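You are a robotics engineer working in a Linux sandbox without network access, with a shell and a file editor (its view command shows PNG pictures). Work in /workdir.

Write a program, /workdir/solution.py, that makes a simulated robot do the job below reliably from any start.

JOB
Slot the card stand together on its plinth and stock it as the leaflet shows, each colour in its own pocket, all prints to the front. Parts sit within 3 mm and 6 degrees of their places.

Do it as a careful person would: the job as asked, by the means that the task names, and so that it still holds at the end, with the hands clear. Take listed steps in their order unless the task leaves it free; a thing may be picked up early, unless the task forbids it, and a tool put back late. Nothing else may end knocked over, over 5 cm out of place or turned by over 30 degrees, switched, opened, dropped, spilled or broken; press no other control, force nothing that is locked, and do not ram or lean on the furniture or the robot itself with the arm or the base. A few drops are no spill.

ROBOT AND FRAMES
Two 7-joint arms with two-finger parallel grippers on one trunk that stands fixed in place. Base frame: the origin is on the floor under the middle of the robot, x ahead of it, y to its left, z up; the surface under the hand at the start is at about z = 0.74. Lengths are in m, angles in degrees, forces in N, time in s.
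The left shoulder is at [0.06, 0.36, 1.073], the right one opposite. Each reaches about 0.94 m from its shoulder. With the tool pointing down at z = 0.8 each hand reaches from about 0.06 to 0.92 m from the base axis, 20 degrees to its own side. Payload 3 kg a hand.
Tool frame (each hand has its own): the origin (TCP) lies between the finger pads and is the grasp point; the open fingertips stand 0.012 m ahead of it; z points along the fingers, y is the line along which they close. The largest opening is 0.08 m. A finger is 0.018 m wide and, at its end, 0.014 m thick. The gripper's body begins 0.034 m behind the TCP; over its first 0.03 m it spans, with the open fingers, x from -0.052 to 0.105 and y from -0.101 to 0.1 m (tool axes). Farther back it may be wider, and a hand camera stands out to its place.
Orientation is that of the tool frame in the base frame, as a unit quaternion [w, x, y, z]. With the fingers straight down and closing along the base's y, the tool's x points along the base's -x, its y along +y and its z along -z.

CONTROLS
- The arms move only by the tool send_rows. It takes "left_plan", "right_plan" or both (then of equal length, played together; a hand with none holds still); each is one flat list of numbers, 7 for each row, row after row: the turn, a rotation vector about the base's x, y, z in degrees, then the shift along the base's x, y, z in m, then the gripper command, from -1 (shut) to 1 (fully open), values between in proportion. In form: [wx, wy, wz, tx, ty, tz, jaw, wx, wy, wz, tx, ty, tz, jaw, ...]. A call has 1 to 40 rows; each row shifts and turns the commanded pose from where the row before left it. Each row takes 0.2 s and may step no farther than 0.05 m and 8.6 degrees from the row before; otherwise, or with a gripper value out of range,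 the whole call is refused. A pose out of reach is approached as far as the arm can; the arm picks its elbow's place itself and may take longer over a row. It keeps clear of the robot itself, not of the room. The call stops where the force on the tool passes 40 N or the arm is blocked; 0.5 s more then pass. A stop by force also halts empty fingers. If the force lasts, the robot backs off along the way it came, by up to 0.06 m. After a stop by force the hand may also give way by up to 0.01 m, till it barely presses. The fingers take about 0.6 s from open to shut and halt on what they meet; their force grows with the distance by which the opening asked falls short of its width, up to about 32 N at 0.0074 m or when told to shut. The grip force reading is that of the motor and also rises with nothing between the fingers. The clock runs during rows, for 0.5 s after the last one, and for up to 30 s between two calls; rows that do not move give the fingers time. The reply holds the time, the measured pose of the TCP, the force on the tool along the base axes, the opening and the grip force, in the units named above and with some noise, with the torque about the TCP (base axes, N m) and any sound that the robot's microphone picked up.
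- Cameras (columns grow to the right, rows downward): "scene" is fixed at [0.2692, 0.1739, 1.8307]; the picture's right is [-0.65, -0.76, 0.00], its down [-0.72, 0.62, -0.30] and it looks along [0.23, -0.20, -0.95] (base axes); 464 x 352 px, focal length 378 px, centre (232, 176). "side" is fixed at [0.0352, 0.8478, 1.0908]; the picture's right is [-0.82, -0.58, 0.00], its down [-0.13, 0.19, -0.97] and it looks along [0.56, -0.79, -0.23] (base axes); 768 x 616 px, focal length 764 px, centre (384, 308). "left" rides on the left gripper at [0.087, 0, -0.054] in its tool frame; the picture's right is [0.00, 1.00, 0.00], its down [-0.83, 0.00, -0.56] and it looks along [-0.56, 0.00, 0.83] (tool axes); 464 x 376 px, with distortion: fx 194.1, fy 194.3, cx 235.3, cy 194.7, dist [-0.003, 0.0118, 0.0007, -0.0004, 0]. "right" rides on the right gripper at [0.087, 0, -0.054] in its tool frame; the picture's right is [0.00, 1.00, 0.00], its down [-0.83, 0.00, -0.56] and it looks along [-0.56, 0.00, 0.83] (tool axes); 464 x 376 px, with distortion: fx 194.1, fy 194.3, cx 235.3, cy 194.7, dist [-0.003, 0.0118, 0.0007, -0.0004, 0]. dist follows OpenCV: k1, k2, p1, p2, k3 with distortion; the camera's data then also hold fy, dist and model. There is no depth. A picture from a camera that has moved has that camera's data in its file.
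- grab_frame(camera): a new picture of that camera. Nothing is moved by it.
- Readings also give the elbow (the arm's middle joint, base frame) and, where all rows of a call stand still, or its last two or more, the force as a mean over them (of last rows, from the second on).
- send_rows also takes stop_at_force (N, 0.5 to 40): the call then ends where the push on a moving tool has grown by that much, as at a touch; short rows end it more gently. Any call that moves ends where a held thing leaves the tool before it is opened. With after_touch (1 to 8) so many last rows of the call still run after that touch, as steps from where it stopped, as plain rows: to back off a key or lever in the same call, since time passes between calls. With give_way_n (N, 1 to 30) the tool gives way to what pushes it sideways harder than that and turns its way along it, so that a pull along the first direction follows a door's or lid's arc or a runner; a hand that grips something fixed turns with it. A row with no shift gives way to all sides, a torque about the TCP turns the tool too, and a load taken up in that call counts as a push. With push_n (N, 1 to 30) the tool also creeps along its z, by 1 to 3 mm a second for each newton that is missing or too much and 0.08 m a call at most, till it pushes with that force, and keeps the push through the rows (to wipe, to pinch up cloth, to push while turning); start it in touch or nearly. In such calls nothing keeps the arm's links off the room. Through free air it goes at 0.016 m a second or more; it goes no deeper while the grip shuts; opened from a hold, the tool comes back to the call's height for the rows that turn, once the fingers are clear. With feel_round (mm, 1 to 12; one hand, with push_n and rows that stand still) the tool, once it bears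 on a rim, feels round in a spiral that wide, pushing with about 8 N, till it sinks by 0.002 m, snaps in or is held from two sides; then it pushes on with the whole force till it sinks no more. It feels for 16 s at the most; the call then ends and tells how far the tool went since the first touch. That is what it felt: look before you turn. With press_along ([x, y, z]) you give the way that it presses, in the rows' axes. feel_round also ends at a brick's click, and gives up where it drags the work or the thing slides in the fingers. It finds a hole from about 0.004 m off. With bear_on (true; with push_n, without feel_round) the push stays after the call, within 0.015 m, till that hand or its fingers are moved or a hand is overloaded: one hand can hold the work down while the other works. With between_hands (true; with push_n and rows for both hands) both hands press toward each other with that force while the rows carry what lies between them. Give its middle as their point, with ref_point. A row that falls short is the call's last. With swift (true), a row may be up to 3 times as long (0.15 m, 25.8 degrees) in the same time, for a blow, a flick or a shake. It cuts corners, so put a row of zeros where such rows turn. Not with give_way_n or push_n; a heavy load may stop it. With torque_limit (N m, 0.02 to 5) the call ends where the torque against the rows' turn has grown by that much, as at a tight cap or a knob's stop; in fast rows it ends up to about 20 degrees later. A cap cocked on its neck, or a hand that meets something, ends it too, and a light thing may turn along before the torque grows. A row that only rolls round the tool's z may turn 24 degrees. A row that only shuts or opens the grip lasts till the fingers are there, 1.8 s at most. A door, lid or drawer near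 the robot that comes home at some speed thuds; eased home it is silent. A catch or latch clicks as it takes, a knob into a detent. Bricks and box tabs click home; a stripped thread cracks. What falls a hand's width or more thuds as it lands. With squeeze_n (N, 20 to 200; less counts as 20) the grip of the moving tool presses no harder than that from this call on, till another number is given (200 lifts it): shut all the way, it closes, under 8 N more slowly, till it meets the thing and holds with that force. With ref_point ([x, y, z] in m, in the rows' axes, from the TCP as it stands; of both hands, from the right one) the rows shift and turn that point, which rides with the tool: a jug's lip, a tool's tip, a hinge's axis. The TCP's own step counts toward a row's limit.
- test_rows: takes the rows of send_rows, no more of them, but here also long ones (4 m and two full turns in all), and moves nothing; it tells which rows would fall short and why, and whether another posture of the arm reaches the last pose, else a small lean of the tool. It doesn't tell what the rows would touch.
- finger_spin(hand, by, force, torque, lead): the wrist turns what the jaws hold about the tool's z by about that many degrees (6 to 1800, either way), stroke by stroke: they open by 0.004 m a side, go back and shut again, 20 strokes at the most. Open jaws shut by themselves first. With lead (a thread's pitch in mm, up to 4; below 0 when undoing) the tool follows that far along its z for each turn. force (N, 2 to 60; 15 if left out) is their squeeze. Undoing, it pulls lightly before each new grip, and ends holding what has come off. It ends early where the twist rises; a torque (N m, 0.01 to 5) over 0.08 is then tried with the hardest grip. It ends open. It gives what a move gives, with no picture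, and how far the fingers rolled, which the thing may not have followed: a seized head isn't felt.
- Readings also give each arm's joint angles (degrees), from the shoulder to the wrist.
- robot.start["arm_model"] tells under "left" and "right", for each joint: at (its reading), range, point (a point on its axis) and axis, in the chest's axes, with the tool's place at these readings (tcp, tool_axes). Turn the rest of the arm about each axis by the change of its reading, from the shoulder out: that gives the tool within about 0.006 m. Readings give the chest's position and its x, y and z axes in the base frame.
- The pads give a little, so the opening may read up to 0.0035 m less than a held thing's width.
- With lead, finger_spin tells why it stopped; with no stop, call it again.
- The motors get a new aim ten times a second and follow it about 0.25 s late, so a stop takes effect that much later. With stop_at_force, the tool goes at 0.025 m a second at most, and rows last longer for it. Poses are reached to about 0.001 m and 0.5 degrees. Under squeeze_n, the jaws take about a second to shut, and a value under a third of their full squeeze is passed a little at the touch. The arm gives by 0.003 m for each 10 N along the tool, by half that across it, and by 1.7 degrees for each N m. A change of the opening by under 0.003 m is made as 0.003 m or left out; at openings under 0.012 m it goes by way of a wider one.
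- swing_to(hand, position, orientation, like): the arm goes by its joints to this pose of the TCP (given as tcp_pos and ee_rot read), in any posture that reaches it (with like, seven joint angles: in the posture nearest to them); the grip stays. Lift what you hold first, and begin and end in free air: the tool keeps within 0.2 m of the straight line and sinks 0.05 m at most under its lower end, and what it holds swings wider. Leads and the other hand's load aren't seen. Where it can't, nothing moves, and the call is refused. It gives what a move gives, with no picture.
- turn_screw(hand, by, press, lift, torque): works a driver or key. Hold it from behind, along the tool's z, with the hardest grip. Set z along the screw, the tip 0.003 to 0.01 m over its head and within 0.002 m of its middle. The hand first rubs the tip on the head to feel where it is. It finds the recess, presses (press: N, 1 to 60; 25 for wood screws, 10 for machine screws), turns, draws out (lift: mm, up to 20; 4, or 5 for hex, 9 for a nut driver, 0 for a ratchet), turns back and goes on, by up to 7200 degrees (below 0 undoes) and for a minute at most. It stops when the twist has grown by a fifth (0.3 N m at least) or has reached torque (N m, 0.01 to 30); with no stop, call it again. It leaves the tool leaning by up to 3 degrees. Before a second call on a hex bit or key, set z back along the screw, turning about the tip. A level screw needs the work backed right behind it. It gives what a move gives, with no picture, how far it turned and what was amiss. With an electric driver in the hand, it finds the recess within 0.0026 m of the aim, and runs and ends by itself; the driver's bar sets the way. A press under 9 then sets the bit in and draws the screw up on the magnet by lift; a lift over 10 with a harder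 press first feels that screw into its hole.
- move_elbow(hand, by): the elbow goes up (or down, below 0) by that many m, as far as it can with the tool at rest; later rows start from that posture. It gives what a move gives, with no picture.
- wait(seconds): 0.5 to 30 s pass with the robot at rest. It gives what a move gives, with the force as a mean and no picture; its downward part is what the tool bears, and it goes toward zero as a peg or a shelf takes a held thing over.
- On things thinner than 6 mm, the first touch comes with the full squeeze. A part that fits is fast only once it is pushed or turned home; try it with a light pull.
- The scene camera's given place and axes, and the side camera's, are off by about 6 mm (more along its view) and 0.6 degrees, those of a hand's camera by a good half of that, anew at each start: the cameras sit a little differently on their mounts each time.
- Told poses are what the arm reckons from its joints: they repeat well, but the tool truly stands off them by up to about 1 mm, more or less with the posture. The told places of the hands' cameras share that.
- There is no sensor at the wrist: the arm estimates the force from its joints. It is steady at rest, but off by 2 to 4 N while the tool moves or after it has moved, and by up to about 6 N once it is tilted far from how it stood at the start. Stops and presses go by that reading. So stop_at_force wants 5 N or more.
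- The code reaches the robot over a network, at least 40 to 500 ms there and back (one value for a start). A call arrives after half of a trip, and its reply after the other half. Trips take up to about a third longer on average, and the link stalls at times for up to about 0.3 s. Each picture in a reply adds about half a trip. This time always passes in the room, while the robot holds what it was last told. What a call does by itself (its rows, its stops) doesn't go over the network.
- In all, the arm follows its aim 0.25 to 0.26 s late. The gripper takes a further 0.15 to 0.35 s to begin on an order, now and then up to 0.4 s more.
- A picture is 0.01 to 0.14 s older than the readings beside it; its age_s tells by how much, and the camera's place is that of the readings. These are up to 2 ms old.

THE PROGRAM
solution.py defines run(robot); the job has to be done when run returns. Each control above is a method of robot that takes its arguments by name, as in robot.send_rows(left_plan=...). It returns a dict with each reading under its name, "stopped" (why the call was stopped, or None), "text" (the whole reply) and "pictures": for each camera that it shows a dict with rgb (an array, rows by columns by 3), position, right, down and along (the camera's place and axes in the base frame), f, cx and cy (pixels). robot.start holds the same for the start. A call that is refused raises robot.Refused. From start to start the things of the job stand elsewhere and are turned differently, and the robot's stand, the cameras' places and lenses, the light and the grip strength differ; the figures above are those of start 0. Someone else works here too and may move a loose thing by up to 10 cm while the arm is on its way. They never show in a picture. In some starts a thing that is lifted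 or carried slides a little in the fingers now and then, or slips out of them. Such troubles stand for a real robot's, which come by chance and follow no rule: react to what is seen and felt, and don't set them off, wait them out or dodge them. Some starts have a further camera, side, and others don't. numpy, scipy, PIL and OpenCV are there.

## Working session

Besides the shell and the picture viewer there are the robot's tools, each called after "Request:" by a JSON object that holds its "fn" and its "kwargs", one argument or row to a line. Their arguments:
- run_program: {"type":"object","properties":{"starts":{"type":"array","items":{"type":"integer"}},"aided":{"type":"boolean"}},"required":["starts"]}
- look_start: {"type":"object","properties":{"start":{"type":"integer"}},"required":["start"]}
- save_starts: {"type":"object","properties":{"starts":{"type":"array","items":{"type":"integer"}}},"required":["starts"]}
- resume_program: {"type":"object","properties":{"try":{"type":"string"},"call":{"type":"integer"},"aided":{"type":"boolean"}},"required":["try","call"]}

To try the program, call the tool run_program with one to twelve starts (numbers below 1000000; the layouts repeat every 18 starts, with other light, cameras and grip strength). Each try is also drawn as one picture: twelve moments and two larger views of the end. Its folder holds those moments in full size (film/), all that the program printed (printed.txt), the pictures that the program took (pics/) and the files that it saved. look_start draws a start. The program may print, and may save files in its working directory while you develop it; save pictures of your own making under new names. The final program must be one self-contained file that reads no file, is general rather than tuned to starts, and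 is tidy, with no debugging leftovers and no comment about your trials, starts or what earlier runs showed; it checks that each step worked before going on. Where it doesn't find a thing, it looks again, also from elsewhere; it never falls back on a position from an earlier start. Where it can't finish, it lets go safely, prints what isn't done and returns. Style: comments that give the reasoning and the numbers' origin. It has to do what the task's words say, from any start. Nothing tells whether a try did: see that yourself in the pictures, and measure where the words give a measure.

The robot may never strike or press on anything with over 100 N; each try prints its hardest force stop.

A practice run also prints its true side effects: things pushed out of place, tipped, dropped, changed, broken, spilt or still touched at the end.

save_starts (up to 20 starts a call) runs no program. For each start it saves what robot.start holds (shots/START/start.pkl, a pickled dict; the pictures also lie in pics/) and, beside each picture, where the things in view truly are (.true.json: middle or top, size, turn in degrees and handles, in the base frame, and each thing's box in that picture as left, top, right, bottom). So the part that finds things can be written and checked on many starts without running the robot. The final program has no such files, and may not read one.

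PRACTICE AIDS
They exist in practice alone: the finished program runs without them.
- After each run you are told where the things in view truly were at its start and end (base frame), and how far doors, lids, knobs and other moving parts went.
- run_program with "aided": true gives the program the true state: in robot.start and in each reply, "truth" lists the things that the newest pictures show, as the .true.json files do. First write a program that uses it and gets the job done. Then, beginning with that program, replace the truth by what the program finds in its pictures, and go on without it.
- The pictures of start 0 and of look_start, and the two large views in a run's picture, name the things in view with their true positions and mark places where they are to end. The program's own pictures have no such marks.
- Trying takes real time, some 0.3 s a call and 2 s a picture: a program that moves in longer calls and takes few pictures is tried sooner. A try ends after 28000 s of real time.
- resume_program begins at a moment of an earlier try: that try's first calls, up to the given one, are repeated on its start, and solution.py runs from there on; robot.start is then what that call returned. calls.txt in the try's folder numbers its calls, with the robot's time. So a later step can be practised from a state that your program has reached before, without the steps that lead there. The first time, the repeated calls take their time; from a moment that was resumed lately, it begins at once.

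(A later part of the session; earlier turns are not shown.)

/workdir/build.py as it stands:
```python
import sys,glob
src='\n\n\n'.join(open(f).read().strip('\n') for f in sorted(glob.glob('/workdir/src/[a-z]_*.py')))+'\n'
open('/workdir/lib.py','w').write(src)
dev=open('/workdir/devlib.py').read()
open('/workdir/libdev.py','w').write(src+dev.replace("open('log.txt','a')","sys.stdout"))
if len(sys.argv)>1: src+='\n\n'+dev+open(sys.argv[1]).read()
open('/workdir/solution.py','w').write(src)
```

```bash
cd /workdir && sed -n 1,430p src/j_job.py
```

```text
# ---------------------------------------------------------------- handling the parts

STAND_OFF = 55  # mm before a grasp; no part reaches more than 30 mm past the TCP toward the palm
TOUCH = 9       # N; the force reading strays by 4 N, one way or the other as the arm turns back
DRAG = 7        # N; just more than the force reading can be off
DRAG_STAGE = 0.024  # two such stages still leave a thing within the task's 5 cm of its place
HOME = 7.5      # mm; a part that hangs on an edge is at least 10 mm too high
# Where a part meets an edge it is tapped down at these offsets (mm, across and along its slot).
# A slot leaves 0.4 mm on either side, and the pictures are good to 1 mm, at worst to 3 mm.
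RIM_TAPS = ((0.8, 0), (-0.8, 0), (0, 0), (1.6, 0), (-1.6, 0), (0, 1), (0, -1), (0.8, 1), (-0.8, -1),
            (0.8, -1), (-0.8, 1), (2.4, 0), (-2.4, 0))
NOTCH_TAPS = tuple((0, side * along) for along in (0.9, 1.8, 2.7, 3.6, 0.4, 1.3, 2.2) for side in (1, -1))


class Hands(Watch):
    """Picks parts up, sets them down and fits them into the stand."""

    def __init__(self, robot):
        super().__init__(robot)
        self.snags = []  # parts, and the ways that they would not be dragged
        self.trail = []  # parts, where they have been dragged from, and which way

    def approach(self, arm, before, tool):
        try:
            self.travel(arm, before, tool)
        except (NoWay, Bump):
            self.setbacks.append((arm, tool))
            raise

    def pick(self, thing, move, views):
        arm, grasp = move.arm, move.grasp
        self.approach(arm, back(thing.T @ grasp.T, STAND_OFF), thing.T @ grasp.T)
        self.setbacks.append((arm, thing.T @ grasp.T))  # until the grasp has worked
        view = self.shoot(arm)
        play = self.play_of(thing, 1.5)
        if self.missed(thing, [view], play) or not self.still_there(thing, views + [view], play, min(self.enough(thing), 0.55)):
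            raise Trouble(f"the {thing.name} has been moved")
        tool = thing.T @ grasp.T
        arm.jaws(move.opening)
        arm.line(back(tool, 40))
        deeper = self.reach_in(thing, move, tool)
        self.grip(thing, move)
        self.setbacks.pop()
        thing.local = shift(z=-deeper) @ inv(grasp.T)
        arm.line(raised(arm.aim, 40), step=10)
        self.check_hold(thing)

    @staticmethod
    def reach_in(thing, move, tool):
        """The last stretch to a grasp. A pinch goes as deep as the ground allows, up to 4 mm more;
        returns how much that was."""
        arm, pinch = move.arm, move.grasp.pinch
        touched = arm.line(back(tool, -4 * pinch), step=5 - 2 * pinch, stop_at_force=TOUCH - 2 * pinch)
        deeper = pinch * (inv(tool) @ arm.tool)[2, 3] / MM
        if touched and (not pinch or deeper < -3):
            raise Trouble(f"the fingers met something at the {thing.name}")
        if pinch:  # the fingertips are to skim the ground, not drag it
            arm.line(back(arm.aim, max((inv(tool) @ arm.aim)[2, 3] / MM - deeper, 0.5)))
        return deeper

    @staticmethod
    def grip(thing, move):
        """Packs are cartons and get the softest grip; the rest is solid and needs a firm one."""
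        arm = move.arm
        arm.grasp, arm.lifted = move.grasp, -arm.tool[2, :3]
        arm.jaws(0, squeeze_n=20 if thing.shape is PACK else 200)
        if not arm.holds:
            raise Trouble(f"the fingers missed the {thing.name}")
        thing.attach(arm)

    @staticmethod
    def check_hold(thing):
        if not thing.parent.holds:
            raise Trouble(f"the {thing.name} has slipped out")

    def recover(self):
        """After a trouble: notes what has left the hands, and takes them up and clear."""
        for arm in self.arms:
            load = self.load(arm)
            # The robot may report a slip only now, as a stop of the first move.
            with contextlib.suppress(Trouble):
                if load and not arm.holds:
                    self.lose(load)
                    arm.jaws(min(arm.grasp.width + 10, 80))
                    arm.line(raised(arm.aim, 50), step=15)
                elif (load or arm.opening) and self.room_to_things(arm, arm.joints, self.obstacles())[0] > 12:
                    continue
                elif load:
                    lifts = [raised(arm.aim, mm) for mm in range(10, 140, 10)]
                    room = self.room_to_things(arm, arm.model.solve(lifts, arm.joints)[0], self.obstacles())
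                    arm.line(lifts[np.argmax(room > 12)], step=8)
                else:
                    arm.jaws(max(arm.opening, min(arm.gap + 10, 80)))
                    arm.line(back(arm.aim, STAND_OFF), step=10)

    @staticmethod
    def grip_play(thing, height=0.03):
        """The pads fix a part across the fingers; between them it can shift and turn. Its height
        keeps to the guess, since one rim of a 5 mm edge is easily taken for the other.
        A pinch fixes nothing so well."""
        if thing.parent.grasp.pinch:
            return spread(2, 2.5)
        across, upward = abs(thing.local[1, :3]) > 0.7, abs(thing.T[2, :3]) > 0.7
        # Of the sign little more than its foot shows, which hardly tells a shift from a tilt.
        mm, degrees, height = (1.5, 1.2, 0.8) if thing.shape is SIGN else (2.5, 3, height)
        return spread(np.select([across, upward], [0.4, height], mm), np.where(across, degrees, 0.25))

    def find_in_hand(self, thing, views):
        """A part can turn between the pads, and slide by more than a fit spans: as far as the
        fingers reach over it, the way its weight pulls now or did when it was lifted."""
        arm, slides = thing.parent, [turn("y", 7), turn("y", -7)]
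        for down in np.unique(np.round([-arm.tool[2, :3], arm.lifted], 1), axis=0):
            slides += [shift(*down * [mm, 0, mm]) for mm in (5.5, 11, 16.5, 21, 25, 29, -5.5)]
        # The sign's dark slot would pass for its foot; feel_foot sees to that part.
        rivals = [slide @ thing.local for slide in slides if thing.shape is not SIGN] + lengthwise(thing)
        if arm.grasp.pinch and thing.shape is not SIGN:
            # Its weight may swing a pinched part far down; caught by a notch, it also twists.
            twists = range(-18, 19, 6) if arm.grasp.spare else [0]
            way = -np.sign(put(inv(arm.grasp.T), thing.shape.middle)[0])
            rivals += [shift(z=10) @ turn("y", way * droop) @ turn("z", twist) @ shift(z=-10) @ inv(arm.grasp.T)
                       for droop in range(0, 61, 6) for twist in twists]
        self.best_guess(thing, views, self.grip_play(thing), rivals, self.grip_play(thing, 1))

    def study_board(self, board):
        """Fits a held board to pictures of its face, which the other hand takes."""
        holder = board.parent
        views = [self.shoot(holder)] + self.look_round(
            self.other(holder), outline(board), 0.22, 2, lambda d: min(abs(d @ board.T[:3, 1]), 0.6), [holder.joints])
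        self.find_in_hand(board, views)
        if not self.still_there(board, views, self.grip_play(board, 2)):
            raise Trouble(f"the {board.name} is not as it should be")
        return views

    def feel_foot(self, sign, goal):
        """A touch on the plinth, just before the sign's slot, tells how far it has slid down."""
        arm = sign.parent
        spot = self.scene.plinth.T @ shift(4, -5, SLOT_DEPTH) @ goal @ inv(sign.local)
        arm.line(raised(spot, 20))
        self.lower(arm, spot)
        slid = (arm.tool[2, 3] - spot[2, 3]) / MM + 0.5  # the pads stay pressed by 0.5 mm
        if slid > 2:
            sign.local = inv(arm.tool) @ raised(sign.T, -slid)
        arm.line(raised(arm.aim, 8))

    def measure(self, thing, arms):
        """Fits the stand and a part at it to a picture from each hand, the one that holds first."""
        plinth, views = self.scene.plinth, [self.shoot(arm) for arm in arms]
        held = thing.parent in self.arms
        seated = [part for part in self.scene.family(plinth) if part is not plinth and part is not thing]
        before = {part: part.local for part in seated + [plinth]}
        free = {plinth: STAND_PLAY, thing: self.grip_play(thing) if held else seat_play(thing),
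                **{view.stand: spread(1, 0.15) for view in views[1:]},
                **{part: spread(0.3, 0.2) for part in seated}}
        sight = fit(views, [plinth, thing] + seated, free, self.scene.known())
        if sight[thing][0] < 0.85:
            (self.find_in_hand if held else self.find_in_seat)(thing, views)
            sight = fit(views, [plinth, thing] + seated, free, self.scene.known(), (2, 1.5, 1.5))
        for part in seated:
            part.local = before[part]
        if share_of([sight[part] for part in before]) < 0.55:
            plinth.local = before[plinth]
            raise StandMoved("the stand is not as it was")
        if sight[thing][0] < 0.5:
            raise Trouble(f"the {thing.name} is not as it should be")
        return views

    def heights(self, thing, goal):
        """How far (mm) above its seat a part clears all of the stand, and the rim of its slot."""
        plinth, lifts = self.scene.plinth, np.arange(0, 130)
        stand = solids_of(self.scene.family(plinth))
        over = stand.clearance(thing.shape.boxes, [plinth.T @ shift(0, 0, lift) @ goal for lift in lifts])
        aside = stand.clearance(thing.shape.boxes, [plinth.T @ shift(2, -4.5, lift) @ goal for lift in lifts])
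        return lifts[np.argmax(over > 6 * MM)], lifts[np.argmax(aside > 0)]

    def post_watcher(self, thing, tools):
        """The holding hand sees the part edge-on; the other one looks across its fingers.
        Returns the arms whose cameras see the part."""
        arm, across = thing.parent, tools[0][:3, 1]
        marks = outline(thing, tools[0] @ thing.local)
        far_out = abs((marks - marks.mean(0)) @ np.cross(across, [0, 0, 1]))
        try:
            self.look_at(self.other(arm), marks[far_out >= np.median(far_out)], 0.18,
                         lambda d: 2 * min(abs(d @ across), 0.65), arm.model.solve(tools, arm.joints)[0])
        except NoWay:
            return [arm]
        return [arm, self.other(arm)]

    @staticmethod
    def lower(arm, tool):
        """Down till the part bears on something, which should be at this pose of the tool.
        The arm gives by 3 mm before the force tells. Says whether it did."""
        if arm.line(raised(tool, -7), step=2, stop_at_force=TOUCH):
            return True
        arm.line(tool)
        return False

    def tap_in(self, thing, taps, depth):
        """Taps a part that has met an edge down at one offset after another, till it sinks."""
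        arm = thing.parent
        stuck, (along, across) = arm.aim, self.scene.plinth.T[:3, :2].T
        if thing.shape is CHEEK:
            along, across = across, along
        for a, b in taps:
            spot = pose((a * across + b * along) * MM) @ stuck
            arm.line(raised(arm.aim, 4), raised(spot, 4), raised(spot, 2))
            self.lower(arm, raised(spot, -depth))
            if arm.tool[2, 3] < stuck[2, 3] - 4 * MM:
                break

    def insert(self, thing, move, from_rack):
        arm, plinth = move.arm, self.scene.plinth
        goal = inv(plinth.T) @ move.goal
        clear, rim = self.heights(thing, goal)
        foot = np.array([thing.shape.low, thing.shape.low * [-1, -1, 1]])  # two opposite corners
        nudge, home = np.zeros(3), HOME

        def tool(up, rearward=0.0):
            return plinth.T @ shift(0, rearward, up) @ goal @ pose(nudge) @ inv(thing.local)

        def errors():
            return put(inv(plinth.T @ goal) @ thing.T, foot) - foot

        def height():
            return errors()[:, 2].max() / MM

        self.approach(arm, tool(max(clear + 15, 100)), tool(0))
        self.check_hold(thing)
        if self.missed(plinth, [self.shoot(arm)], BASE_PLAY):
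            raise StandMoved("the stand has been moved")
        if thing.shape in BOARDS and not from_rack:  # there is then less telling how it was grasped
            with contextlib.suppress(NoWay):
                self.study_board(thing)
        arm.line(tool(clear + 15))
        arms = self.post_watcher(thing, [tool(rim), tool(0), tool(clear + 15), back(tool(0), STAND_OFF)])
        self.measure(thing, arms)
        if thing.shape is SIGN:
            self.feel_foot(thing, goal)
        else:
            # Risers and boards behind a part rise higher than those before it, so it keeps shy of them.
            arm.line(tool(clear + 10, -1.5))
            if arm.line(tool(rim + 8, -1.5), step=4, stop_at_force=TOUCH):
                arm.line(raised(arm.aim, 6))
        for _ in range(4):
            self.measure(thing, arms)
            arm.line(tool(height()), tool(height() - 1.5))
            if not self.lower(arm, tool(0)) or height() > 2.5:
                self.measure(thing, arms)
            tilt = np.diff(errors()[:, 2])[0]
            if thing.shape is PACK:
                # A pack has 3.5 mm of room on either side, and turns in its soft grip on what it meets.
                nudge[0] -= np.clip(tilt, -2.5 * MM, 2.5 * MM)
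            elif abs(tilt) < 4 * MM:
                # A board first enters the cheeks' notches, and then its own have to meet the cheeks.
                stages = [(RIM_TAPS, home, np.inf)]
                if thing in self.scene.boards:
                    stages = [(RIM_TAPS, BOARD_NOTCH + 7, np.inf), (NOTCH_TAPS, home, BOARD_NOTCH + 7)]
                for taps, low, high in stages:
                    if low < height() < high:
                        # Once it has hung, it must come clearly lower than that to count as home.
                        home = min(home, height() - 3)
                        self.tap_in(thing, taps, height())
            if height() < home:
                break
            arm.line(raised(arm.aim, max(rim + 8 - errors()[:, 2].min() / MM, 6)), step=5)
        else:
            raise Trouble(f"the {thing.name} does not go in")
        # Let go, it sinks straight down and stands level; a slot leaves it no play to speak of.
        settled = goal @ pose(errors().mean(0) * [1, 1, 0] * (thing not in self.scene.racked))
        self.let_go(thing, move, plinth)
        thing.local = settled
        views = self.measure(thing, arms)
        for _ in range(2):
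            off = (thing.T - plinth.T @ goal)[:3, 3] * [1, 1, 0]
            if thing in self.scene.racked or np.linalg.norm(off) < 1.4 * MM:
                break
            self.centre(thing, move, off)
            views = self.measure(thing, arms)
        return views

    def centre(self, thing, move, off):
        """Takes a part again just as it was let go, and moves it back by what it stands off its seat.
        Across the fingers the pads do about half of that by themselves."""
        arm, centred = move.arm, inv(thing.parent.T) @ pose(-off) @ thing.T
        self.reach_in(thing, move, back(arm.aim, -STAND_OFF))
        self.grip(thing, move)
        across = arm.aim[:3, 1]
        tool = pose(across * (off @ across) / 2 - off) @ arm.aim
        arm.line(raised(arm.aim, 5), raised(tool, 5))
        self.lower(arm, tool)
        self.let_go(thing, move, self.scene.plinth)
        thing.local = centred

    def drag(self, thing, move):
        arm, tool = move.arm, thing.T @ move.grasp.T
        self.approach(arm, raised(tool, STAND_OFF), tool)
        if self.missed(thing, [self.shoot(arm)], self.play_of(thing, 1.5)):
            raise Trouble(f"the {thing.name} has been moved")
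        arm.jaws(0)
        arm.line(raised(tool, 12))
        if not arm.line(raised(tool, -9), step=1, stop_at_force=TOUCH - 2):
            self.setbacks.append((arm, tool))
            raise Trouble(f"the fingers missed the {thing.name}")
        way = put(move.goal - thing.T, thing.shape.middle) * [1, 1, 0]
        # A part may catch on the rack or the plinth and take that along, so there it goes by stages.
        bases = solids_of([self.scene.rack, self.scene.plinth])
        staged = bases.clearance(thing.shape.boxes, thing.T)[0] < 16 * MM  # the rack's posts are 14 mm high
        stage = way * min(DRAG_STAGE / np.linalg.norm(way), 1) if staged else way
        self.trail.append((thing, thing.T[:3, 3], way / np.linalg.norm(way)))
        # The robot keeps up a light push, and so follows the part down off whatever it rests on.
        arm.line(arm.aim, arm.aim, pose(stage) @ arm.aim, step=2.5, push_n=DRAG)
        thing.local, arm.aim = pose(stage) @ thing.T if staged else move.goal, arm.tool
        arm.line(raised(arm.aim, STAND_OFF), step=15)
        if staged and self.review_bases(self.look_about(arm.tool[:3, 3], 0.3)) > 5:
            self.snags.append((thing, way / np.linalg.norm(way)))

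    def set_down(self, thing, move):
        arm = move.arm

        def tool(up):
            return raised(move.goal, up) @ inv(thing.local)

        self.approach(arm, tool(35), tool(0))
        self.check_hold(thing)
        # A flat part stands only if it is put down within 2 degrees of upright. A grasp keeps it
        # truer than pictures tell; after a pinch it takes two of them.
        if move.grasp.pinch:
            arms = self.post_watcher(thing, [tool(35), tool(0), back(tool(0), STAND_OFF)])
            self.find_in_hand(thing, [self.shoot(each) for each in arms])
        elif thing not in self.scene.racked:
            self.find_in_hand(thing, [self.shoot(arm)])
        arm.line(tool(30))
        if not self.lower(arm, tool(0)):
            self.lower(arm, tool(-8))
        self.let_go(thing, move, None)
        thing.local[2, 3] = move.goal[2, 3]  # however it hung in the fingers, it now stands on the ground

    def let_go(self, thing, move, base):
        self.check_hold(thing)
        move.arm.jaws(move.release)
        thing.attach(base)
        move.arm.line(back(move.arm.aim, STAND_OFF), step=15)


# ---------------------------------------------------------------- planning the moves

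# In the plinth's frame: what the finished stand takes up, and where the hands work at it.
STAND_SPACE = boxes_mm([[-104, 104, -92, 92, 1, 200]])
WORK_SPACE = boxes_mm([[-150, 150, -270, 110, -16, 200]])
LEAN = 9  # degrees; three times what a cheek needs to keep leaning one way


class Planner(Hands):
    """Works out which arm is to move which part, by which grasp, and where to."""

    def rate(self, arm, tools, widths, obstacles, plays):
        """For tool poses round a part: a cost (infinite if the hand cannot come, open and lift there)
        and the best opening, which exceeds the part's width by one of the `plays`."""
        costs, openings = np.full(len(tools), np.inf), np.zeros(len(tools))
        steep = steep_enough(tools)
        for width, play in itertools.product(np.unique(widths), plays):
            opening, some = min(width + play, 80), np.nonzero(steep & (widths == width))[0]
            room = np.full(len(some), 40.0)
            for gap, stage in ((opening, tools), (width, tools), (opening, back(tools, 18)),
                               (opening, back(tools, 45)), (opening, raised(tools, 30))):
                if len(some):
                    room = np.minimum(room, obstacles.clearance(hand_boxes(gap), stage[some], 0.012) / MM)
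                    some, room = some[room > 1], room[room > 1]
            cost = 3 / room + 3 / (opening - width)
            better = cost < costs[some]
            costs[some[better]], openings[some[better]] = cost[better], opening
        some = np.nonzero(costs < np.inf)[0]
        if len(some):
            postures, reach = arm.model.solve(tools[some])
            balls, radii = arm.model.balls(postures)
            free = (obstacles.to_points(balls).min(2) - radii).min(1) > 0.01
            # Rows go well only near the usual posture: on the arm's own side, the elbow up.
            across = -arm.model.side * tools[some, 1, 3]
            odd = 8 * np.maximum(across - 0.15, 0) + np.maximum(abs(postures[:, 2]) / DEG - 25, 0) / 15
            for stage in (back(tools[some], STAND_OFF), raised(tools[some], 100)):
                postures, there = arm.model.solve(stage, postures)
                reach = np.minimum(reach, there)
                if (across > 0.1).any():
                    free &= self.room_between(arm, postures, self.parked[self.other(arm)]) > 10
            effort = 6 / np.maximum(reach, 3) + 1.5 * (1 + tools[some, 2, 2]) + odd
            costs[some] += np.where(free & (reach > 3), effort, np.inf)
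        return costs + self.dislike(arm, tools), openings

    def moves(self, arm, thing, start, goals, obstacles):
        """The moves of a part from `start` to one of the goals in one grasp, the best first.
        Without a start, the arm has the part in its hand."""
        if start is None:
            grasps = [arm.grasp._replace(T=inv(thing.local), cost=0)] if thing.parent is arm else []
        else:
            # Upright, a flat part is pinched only in order to lay it down.
            toppled = min(start[2, 2], goals[0][2, 2]) < 0.95
            grasps = grasps_for(thing.shape) + pinches_for(thing.shape) * int(toppled)
        holds = np.array([g.T for g in grasps]).reshape(-1, 4, 4)
        widths = np.array([g.width + g.spare for g in grasps])
        goals = np.asarray(goals)
        suits = steep_enough(goals[:, None] @ holds).any(0)
        costs, openings = np.where(suits, [g.cost for g in grasps], np.inf), np.zeros(len(grasps))
        if start is not None:
            more, openings[suits] = self.rate(arm, start @ holds[suits], widths[suits], obstacles, (18, 10, 6))
            costs[suits] += more
        best = [i for i in np.argsort(costs)[:max(3000 // len(goals), 24)] if costs[i] < np.inf]
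        if not best:
            return []
        pairs = np.array(list(itertools.product(best, range(len(goals)))))
        more, releases = self.rate(arm, goals[pairs[:, 1]] @ holds[pairs[:, 0]], widths[pairs[:, 0]], obstacles, (10, 6))
        total = costs[pairs[:, 0]] + more
        return [Move(total[k], arm, grasps[pairs[k, 0]], goals[pairs[k, 1]], openings[pairs[k, 0]], releases[k])
                for k in np.argsort(total) if total[k] < np.inf]

    def options(self, thing, start, goals, obstacles):
        """For each goal that one grasp can reach, the best move of either arm; the best first."""
        best = {}
        for move in sorted((m for arm in self.arms for m in self.moves(arm, thing, start, goals, obstacles)),
                           key=lambda move: move.cost):
            best.setdefault(move.goal.tobytes(), move)
        return list(best.values())

    def spots(self, thing, margin, brief):
        """Places with much room round them, `margin` inside or outside the tray's edge. The nearer
        to the plinth the better, since both arms reach well there; but where the hands have to work
        a part may stay only for a `brief` stop."""
        scene = self.scene
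        places = np.insert(grid(Scene.REGION, 0.015).reshape(-1, 2), 2, TABLE + 0.01, axis=1)
        places = places[scene.on_table(places) > 0.09]
        room = np.minimum(solids_of(scene.known(thing, scene.tray)).to_points(places).min(1),
                          Solids([(WORK_SPACE, scene.plinth.T)]).to_points(places).min(1) + 0.04 + brief)
```

```bash
cd /workdir && sed -n 430,850p src/j_job.py
```

```text
                          Solids([(WORK_SPACE, scene.plinth.T)]).to_points(places).min(1) + 0.04 + brief)
        inside, far = scene.on_tray(places), np.linalg.norm(places - scene.plinth.T[:3, 3], axis=1)
        places[:, 2] = TABLE + TRAY.high[2] * (inside > 0)
        score = np.minimum(room, 0.13) + 0.3 * np.minimum(abs(inside), 0.07) + 0.25 * (1 - far)
        score[(abs(inside) < margin) | (room < 0.7 * margin + 0.02)] = 0
        chosen = []
        while len(chosen) < 7 and score.any():
            chosen.append(places[score.argmax()])
            score[np.linalg.norm(places - chosen[-1], axis=1) < 0.11] = 0
        return chosen

    def leaning(self, cheek):
        """A cheek topples from a tilt of 3 degrees, and the jolt of being let go can give it that.
        In these poses it stands on the rack, with its rear post leaning on the end of a board
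        (under the rounded corner); a finger can then pass between the boards to its third step."""
        poses = [board.T @ turn("z", end) @ shift(101 + (height - 6) * np.tan(LEAN * DEG), 0, 0.4)
                 @ turn("y", -LEAN) @ turn("z", way) @ shift(y=-59)
                 for board, height in zip(self.scene.boards, BOARD_HEIGHT) if board.parent is self.scene.rack
                 for end in (0, 180) for way in (0, 180)]
        return [T for T in poses if self.obstacles(cheek).clearance(cheek.shape.boxes, raised(T, 8))[0] > 0]

    def rest_poses(self, thing, turns, brief):
        """Poses for a part to be left in, level and clear of everything."""
        scene, obstacles, poses = self.scene, self.obstacles(thing, self.scene.tray), []
        for rest in resting(thing.shape, *turns):
            leaning = self.leaning(thing) if thing.shape is CHEEK and rest[2, 2] > 0.9 else []
            if leaning:
                poses += leaning
                continue
            margin = max(put(rest, thing.shape.corners)[:, :2].max(0).min() + 0.012, 0.03)
            spots = self.spots(thing, margin, brief)
            if brief and thing in scene.racked and rest[2, 2] < 0.1:  # there may still be room on the plinth
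                spots += list(put(scene.plinth.T, np.array([[-25, 0, 0], [25, 0, 0]]) * MM))
            for spot, yaw in itertools.product(spots, range(0, 360, 30)):
                T = pose(spot) @ turn("z", yaw + heading(scene.tray.T)) @ rest
                inside = scene.on_tray(put(T, thing.shape.corners))
                level = inside.min() > 0 if scene.on_tray(spot[None])[0] > 0 else inside.max() < -0.01
                if level and obstacles.clearance(thing.shape.hull, raised(T, 12))[0] > 10 * MM:
                    poses.append(T)
        return poses

    @staticmethod
    def toppled(thing):
        """The turns that put a part on a side on which it stays."""
        axes = {PACK: "xy", CHEEK: "y"}.get(thing.shape, "x")
        return [turn(axis, angle) for axis in axes for angle in (90, -90)]

    def route(self, thing, start, goals, obstacles, stops):
        """The cost of getting a part to a goal with so many stops to regrasp it, and the first move.
        At the last stop it stands upright; at the one before it may lie on any side."""
        if stops == 0:
            return next(((move.cost, move) for move in self.options(thing, start, goals, obstacles)), (np.inf, None))
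        rests, routes = self.rest_poses(thing, [np.eye(4)] if stops == 1 else self.toppled(thing), True), []
        for move in (self.options(thing, start, rests, obstacles) if rests else [])[:12 * stops]:
            routes.append((move.cost + self.route(thing, move.goal, goals, obstacles, stops - 1)[0], move))
            if sum(cost < np.inf for cost, _ in routes) == 3:
                break
        return min(routes, key=lambda route: route[0], default=(np.inf, None))

    def start_of(self, thing):
        return None if thing.parent in self.arms else thing.T

    def first_move(self, thing, goals, *without):
        """The first move of the shortest good route, or None."""
        obstacles, start = self.obstacles(thing, *without), self.start_of(thing)
        direct, move = self.route(thing, start, goals, obstacles, 0)
        if thing.shape is PACK and not thing.read and thing.T[2, 2] < 0.9:
            direct = np.inf  # stood up first, it can be read
        if move is None and thing.shape in BOARDS and thing.T[2, 2] < 0.95:
            return self.meeting(thing, goals, obstacles) or self.aside(thing, *without)
        # Beyond a cost of 5, a grasp is close to what the arm or the gaps allow. A flat part
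        # topples easily, so it is put down only for more cause.
        for stops in (1, 2) if direct > 5 + 3 * (thing in self.scene.racked) else ():
            cost, other = self.route(thing, start, goals, obstacles, stops)
            if min(cost, direct) < np.inf:
                return move if direct < cost - 1 else other
        # A pocket leaves too little room to begin turning a pack over.
        return move or (self.aside(thing, *without) if thing.parent is self.scene.plinth else None)

    def meeting(self, board, goals, obstacles):
        """A pinched board cannot be stood up, as the hand would have to lie level. This move holds it
        out in mid-air, tilted half way, for the other hand to take. None if there is no such move."""
        places = [pose([0.52, y, MID_AIR]) @ turn("z", yaw) @ turn("x", tilt) @ pose(-board.shape.middle)
                  for y in (-0.07, 0.07) for yaw in range(0, 360, 30) for tilt in (50, -50, 58, -58)]
        routes = []
        for move in self.options(board, self.start_of(board), places, obstacles):
            posture = move.arm.model.solve(move.goal @ move.grasp.T)[0][0]
            take = self.taking(self.other(move.arm), board, move.goal, posture, goals, obstacles, 15)
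            routes += [(move.cost + take.cost, move)] if take else []
            if len(routes) == 4:
                break
        return min(routes, key=lambda route: route[0], default=(0, None))[1]

    def taking(self, arm, board, start, other_posture, goals, obstacles, room):
        """The move by which an arm takes a board from the other one, `room` mm clear of that."""
        moves = [move for move in self.moves(arm, board, start, goals, obstacles) if not move.grasp.pinch]
        if not moves:
            return None
        tools = start @ np.array([move.grasp.T for move in moves])
        postures = arm.model.solve(tools)[0]
        rooms = np.min([self.room_between(arm, stage, other_posture, board)
                        for stage in (postures, arm.model.solve(back(tools, 90), postures)[0])], 0)
        return next((move for move, mm in zip(moves, rooms) if mm > room), None)

    def aside(self, thing, *without):
        """A move that gets a part out of the way, or None."""
        obstacles = self.obstacles(thing, *without)
        for turns in ([np.eye(4)], self.toppled(thing), [turn("y", 180)]):
            rests = [T for T in self.rest_poses(thing, turns, False) if apart(T, thing.T)[0] > 50 or thing.parent]
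            for move in self.options(thing, self.start_of(thing), rests, obstacles) if rests else []:
                return move
        if thing.parent in self.arms:  # however it hangs, it can be let down on open ground
            rests = [raised(T, 8) for T in self.rest_poses(thing, [DOWN @ thing.local], False)]
            for move in self.options(thing, None, rests, obstacles) if rests else []:
                return move
        return None

    def slides(self, thing):
        """Poses that a part can slide to, 20 to 160 mm along the table, without meeting anything.
        Once it is clear of all that could prop it up, it lies flat on the table."""
        obstacles, flat, found = Solids(self.standing(thing)), levelled(thing), []
        flat[2, 3] += TABLE - put(flat, thing.shape.corners)[:, 2].min()
        # A way is also barred if a drag along it has left the part where it was.
        barred = [way for part, way in self.snags if part is thing]
        barred += [way for part, place, way in self.trail
                   if part is thing and np.linalg.norm((place - thing.T[:3, 3])[:2]) < 8 * MM]
        long_side = heading(thing.T @ turn("z", 90 * (thing.shape is CHEEK)))
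        for way in (turn("z", long_side + yaw)[:3, 0] for yaw in range(0, 360, 18)):
            if any(way @ other > 0.55 for other in barred):
                continue
            shifts = np.array([pose(way * mm * MM) for mm in range(0, 170, 10)])
            room = obstacles.clearance(thing.shape.boxes, raised(shifts @ thing.T, 3))
            inside = self.scene.on_table(put(thing.T, thing.shape.middle) + shifts[:, :3, 3])
            free = (room > min(room[0], 0) - MM) & (inside >= min(inside[0], 0.05))
            shifts = shifts[:np.argmin(np.r_[free, False])][2::2]
            clear = obstacles.clearance(thing.shape.boxes, shifts @ flat) > 3 * MM
            found += [T @ (flat if drops else thing.T) for T, drops in zip(shifts, clear)]
        return found

    def ease(self, thing, poses, obstacles):
        """For each pose of a part, how many of about 50 grasps the arms could get at."""
        grasps = [g for g in grasps_for(thing.shape) + pinches_for(thing.shape) if -(thing.T @ g.T)[2, 2] > STEEP]
        grasps = grasps[::len(grasps) // 100 * 2 + 1]
        tools = np.array([T @ grasp.T for T in poses for grasp in grasps]).reshape(-1, 4, 4)
        widths = np.tile([grasp.width + grasp.spare for grasp in grasps], len(poses))
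        costs = np.array([self.rate(arm, tools, widths, obstacles, (10,))[0] for arm in self.arms])
        return (costs < np.inf).reshape(2, len(poses), len(grasps)).sum((0, 2))

    def dragging(self, thing, anywhere=False):
        """A move that drags a lying part to where it is easier to grasp, or None.
        Shut fingertips pressed on it, at its middle if may be, need far less room than any grasp."""
        points, normals = thing.shape.skin(12)
        top = points[normals @ thing.T[2, :3] > 0.75 * np.linalg.norm(normals, axis=1)]
        if thing.parent or thing.T[2, 2] > 0.7 or not len(top):
            return None
        obstacles, goals = self.obstacles(thing), np.array([thing.T] + self.slides(thing))
        ways = (goals - thing.T)[:, :3] @ np.r_[top.mean(0), 1]
        wanted = top.mean(0) + np.concatenate([share * np.eye(3) for share in (0, 0.25, -0.25, 0.42, -0.42)]) * np.ptp(top, axis=0)
        spots = top[np.linalg.norm(top - wanted[:, None], axis=2).argmin(1)]
        tools = np.array([pose(spot) @ turn("z", yaw) @ turn("y", lean) @ back(DOWN, 12 + abs(lean) / 6)
                          for spot in put(thing.T, np.unique(spots, axis=0))
                          for yaw in range(0, 360, 20) for lean in (0, 20, -20)])
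        off_middle = 100 * np.linalg.norm(put(inv(thing.T), tools[:, :3] @ [0, 0, 12 * MM, 1]) - spots[0], axis=1)
        # Each 0.1 m of the way has to be worth another grasp.
        lengths = np.linalg.norm(ways, axis=1)
        gain = self.ease(thing, goals, obstacles) - 10 * lengths
        gain -= gain[0]
        if anywhere:  # part of the way to a better place, or else far from where it has lain so far
            on_the_way = ways @ ways.T > 0.999 * np.outer(lengths, lengths)
            lain = [place for part, place, _ in self.trail if part is thing] + [thing.T[:3, 3]]
            fresh = np.linalg.norm(goals[:, None, :2, 3] - np.array(lain)[:, :2], axis=2).min(1)
            gain = ((on_the_way * gain).max(1) + 10 * fresh) * (fresh > 0.015)
        for k in np.argsort(-gain)[:min((gain > 0).sum(), 20)]:
            costs = np.array([sum(self.rate(arm, pose(share * ways[k]) @ tools, np.zeros(len(tools)),
                                            obstacles, (6,))[0] for share in (0, 0.33, 0.67, 1))
                              for arm in self.arms]) + off_middle
            if costs.min() < np.inf:
                arm, tool = np.unravel_index(costs.argmin(), costs.shape)
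                return Move(0, self.arms[arm], Grasp(inv(thing.T) @ tools[tool], 0, 0), goals[k], 0, 0)
        return None

    def unblock(self, thing, plan, depth=2, last_resort=True):
        """The part to move first, and its move: `plan` for the thing itself if that gives one,
        else a drag, else a move of a neighbour without which the plan would work, else any drag."""
        move = plan()
        if move is None or move.grasp.spare and move.cost > 9:  # a notch pinch that is cramped or has failed
            move = self.dragging(thing) or move
        if move:
            return thing, move
        for blockers in self.neighbours(thing) if depth and thing.parent not in self.arms else ():
            if plan(*blockers):
                for other in blockers:
                    with contextlib.suppress(NoWay):
                        return self.unblock(other, functools.partial(self.aside, other), depth - 1, False)
        move = last_resort and self.dragging(thing, anywhere=True)
        if not move:
            raise NoWay(f"there is no way to grasp the {thing.name}")
        return thing, move

    def neighbours(self, thing):
        """Groups of parts that may be in the way of a thing, the fewest and nearest first: loose ones,
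        then those in the rack, then packs that are already in their pockets."""
        scene = self.scene
        places = [thing.T[:3, 3], scene.plinth.T[:3, 3]]
        racked = [part for part in scene.racked if part.parent is scene.rack]
        for parts in (self.loose_things(), racked, [pack for pack in scene.packs if pack.parent is scene.plinth]):
            others = sorted((other for other in parts if other is not thing),
                            key=lambda other: np.linalg.norm(other.T[:3, 3] - places, axis=1).min())
            for count in (1, 2, 3, 5):
                yield from itertools.combinations(others[:max(count, 5 - count)], min(count, len(others)) or 1)

    def next_move(self, thing, seat):
        """The part to move next so as to seat this one, and its move."""
        held = next((load for load in map(self.load, self.arms) if load), None)
        stand = Solids([(STAND_SPACE, self.scene.plinth.T)])
        strays = [other for other in self.loose_things()
                  if other is not thing and stand.clearance(other.shape.boxes, other.T)[0] < 0]
        if held is thing or not (held or strays):
            return self.unblock(thing, functools.partial(self.first_move, thing, self.goals(thing, seat)))
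        stray = held or max(strays, key=lambda other: other.T[2, 3])
        return self.unblock(stray, functools.partial(self.aside, stray))

    def goals(self, thing, seat):
        both_ways = thing in self.scene.boards + self.scene.shelves
        return [self.scene.plinth.T @ seat @ turn("z", yaw) for yaw in (0, 180)[:1 + both_ways]]


# ---------------------------------------------------------------- the job

class Job(Planner):
    def __init__(self, robot):
        super().__init__(robot)
        self.done = []  # parts and their seats

    def is_seated(self, thing, seat):
        """Within the task's 3 mm and 6 degrees, less what the pictures may be off."""
        middle = pose(thing.shape.middle)
        return thing.parent is self.scene.plinth and any(
            mm < 2.8 and degrees < 4.5 for mm, degrees in
            (apart(goal @ middle, thing.T @ middle) for goal in self.goals(thing, seat)))

    def advance(self, thing, seat):
        """One move that brings a part nearer to its seat."""
        for lost in [part for part in self.scene.things if part.local is None]:
            self.search(lost)
        try:
            moved, move = self.next_move(thing, seat)
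        except NoWay:
            if not any(map(self.load, self.arms)):  # things may not lie as they were last seen
                self.review(self.inspect(thing, self.arm_for(thing.T[:3, 3])), thing)
            moved, move = self.next_move(thing, seat)
        seen = {}
        while moved not in seen and moved.parent not in self.arms:  # each look may change the plan
            seen[moved] = self.inspect(moved, move.arm)
            self.review(seen[moved], moved)
            if self.is_seated(thing, seat):
                return
            moved, move = self.next_move(thing, seat)
        from_rack = moved.parent is self.scene.rack
        if not move.grasp.width:
            return self.drag(moved, move)
        if moved.parent not in self.arms:
            self.pick(moved, move, seen[moved])
        if moved is thing and any(apart(move.goal, goal)[0] < 10 for goal in self.goals(thing, seat)):
            views = self.insert(thing, move, from_rack)
            if thing.shape is PACK:
                self.read_label(thing, move.arm, views)
            # The hand hides most of the sign. A board that is home bears out over 0.9 of its edges.
            if thing.shape is SIGN or thing.shape in BOARDS and self.share(thing, views, spread(0.3, 0.2)) < 0.9:
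                self.inspect(thing, move.arm)
            if thing in self.scene.racked and self.is_seated(thing, seat):
                # A slot leaves less play than the measurement has error.
                thing.local = min((seat, seat @ turn("z", 180)), key=lambda T: apart(T, thing.local)[1])
        elif put(move.goal, moved.shape.middle)[2] > MID_AIR - 0.01:
            self.hand_over(moved, move, self.goals(thing, seat))
        else:
            self.set_down(moved, move)

    def hand_over(self, board, move, goals):
        giver, taker = move.arm, self.other(move.arm)
        self.approach(giver, *[move.goal @ inv(board.local)] * 2)
        self.check_hold(board)
        views = self.study_board(board)
        take = self.taking(taker, board, board.T, giver.joints, goals, self.obstacles(board), 5)
        if not (take and self.go_round(taker, back(board.T @ take.grasp.T, 90),
                                       taker.model.solve(board.T @ take.grasp.T)[0][0])):
            self.setbacks.append((giver, giver.tool))
            raise NoWay(f"the {taker.name} hand cannot get at the {board.name}")
        self.still_there(board, views + [self.shoot(taker)], spread(2, 2))
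        taker.jaws(take.opening)
        self.check_hold(board)
        self.reach_in(board, take, board.T @ take.grasp.T)
        self.grip(board, take)
        board.local = inv(take.grasp.T)
        giver.jaws(giver.gap + 6)  # no wider, or the finger in the notch would push the board
        giver.line(back(giver.aim, 90), step=15)

    def put_away(self):
        for load in filter(None, map(self.load, self.arms)):
            self.set_down(*self.unblock(load, functools.partial(self.aside, load)))

    def attempt(self, step, *arguments):
        """Tries a step up to three times; there is nothing more to be done if it keeps failing."""
        for _ in range(3):
            try:
                return step(*arguments)
            except Trouble:
                self.recover()

    def install(self, thing, seat):
        troubles, thing.seat = [], seat
        for _ in range(45):
            try:
                self.advance(thing, seat)
                if self.is_seated(thing, seat):
                    return
            except Trouble as trouble:
                troubles.append(str(trouble))
                repeats = troubles.count(str(trouble))
                self.recover()
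                if len(troubles) >= 20 or repeats >= (12 if "missed" in str(trouble) else 6):
                    raise
                if isinstance(trouble, StandMoved):
                    self.attempt(self.search_base, self.scene.plinth)
                elif isinstance(trouble, Bump):
                    self.attempt(self.review_round, trouble.place)
                elif repeats % 2 == 0:  # the way the part is held may be to blame
                    self.attempt(self.put_away)
        raise Trouble(f"the {thing.name} does not come to sit in its place")

    def steps(self):
        """Parts and their seats in the leaflet's order. Where it leaves a choice, among the shelves
        and between the packs of a row, the one that is easiest to get at comes first."""
        scene, places = self.scene, seats()
        yield from zip(scene.cheeks + scene.boards, places)
        shelves = list(scene.shelves)
        for seat in places[8:5:-1]:
            shelf, _ = self.easiest([(shelf, seat) for shelf in shelves])
            shelves.remove(shelf)
            yield shelf, seat
        yield scene.sign, places[9]
        for row in (0, 2, 4):
            pair = list(zip(self.stock[row:row + 2], places[10 + row:]))
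            first = self.easiest(pair)
            yield from sorted(pair, key=lambda step: step[0] is not first[0])

    def easiest(self, steps):
        def cost(step):
            thing = step[0]
            return self.route(thing, thing.T, self.goals(*step), self.obstacles(thing), 0)[0]

        return min(steps, key=cost)

    def check_stand(self):
        """A last look at the whole stand from the front, and a closer one at what seems amiss."""
        plinth, views = self.scene.plinth, []
        front = -plinth.T[:3, 1]
        marks = np.concatenate([outline(thing) for thing in self.stock + [self.scene.sign]])
        for arm in self.arms:
            views += self.look_round(arm, marks, 0.24, 1, lambda d: 2 * min(d @ front, 0.6))
        parts = [thing for thing, _ in self.done]
        free = {plinth: STAND_PLAY, **{thing: spread(0.3, 0.2) for thing in parts},
                **{view.stand: spread(1, 0.15) for view in views}}
        before = [thing.local for thing in parts]
        sight = fit(views, [plinth] + parts, free, self.scene.known())
        for thing, local in zip(parts, before):
            thing.local = local
        for thing in self.scene.shelves + self.stock:
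            if sight[thing][1] > 25:
                self.find_in_seat(thing, views)
        for pack in self.stock:
            self.scene.read_print(pack, views)
        for thing, seat in self.done:
            if sight[thing][0] < 0.4 and sight[thing][1] > 40 or not self.is_seated(thing, seat):
                self.inspect(thing, self.arm_for(thing.T[:3, 3]))

    def unseated(self):
        return [(thing, seat) for thing, seat in self.done if not self.is_seated(thing, seat)]

    def build(self):
        for yaw in (0, 35, -35):
            try:
                self.survey(yaw)
                break
            except Trouble:
                self.recover()
                if yaw < 0:
                    raise
        for step in self.steps():
            self.install(*step)
            self.done.append(step)
        self.check_stand()
        for _ in range(12):  # to get at one part, others may have to come out again
            if not self.unseated():
                return
            self.install(*self.unseated()[0])
        raise Trouble("parts keep coming out of their places")

    def left_over(self):
        scene = self.scene
        seated = [thing for thing, seat in self.done if self.is_seated(thing, seat)]
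        return [thing.name for thing in scene.racked + scene.shelves + scene.packs if thing not in seated]

    def stand_clear(self):
        """Puts down what a hand still holds, and takes both hands away."""
        self.attempt(self.put_away)
        for arm in self.arms:
            self.attempt(self.park, arm)


def run(robot):
    job = Job(robot)
    try:
        job.build()
    except Exception as trouble:  # whatever it was, the hands have to let go safely
        print(f"Stopped, since {trouble}. Not done: {', '.join(job.left_over()) or 'the last check'}.")
    job.stand_clear()
```

```bash
cd /workdir && cp -r src src_bak15 && cat x4.py && tail -5 solution.py
```

```text
_run=run
def run(robot):
    t0=time.time()
    try: _run(Rb(robot))
    except Exception as e: note(traceback.format_exc()); print('EXC',repr(e)[:100])
    note('END',time.time()-t0)
def run(robot):
    t0=time.time()
    try: _run(Rb(robot))
    except Exception as e: note(traceback.format_exc()); print('EXC',repr(e)[:100])
    note('END',time.time()-t0)
```

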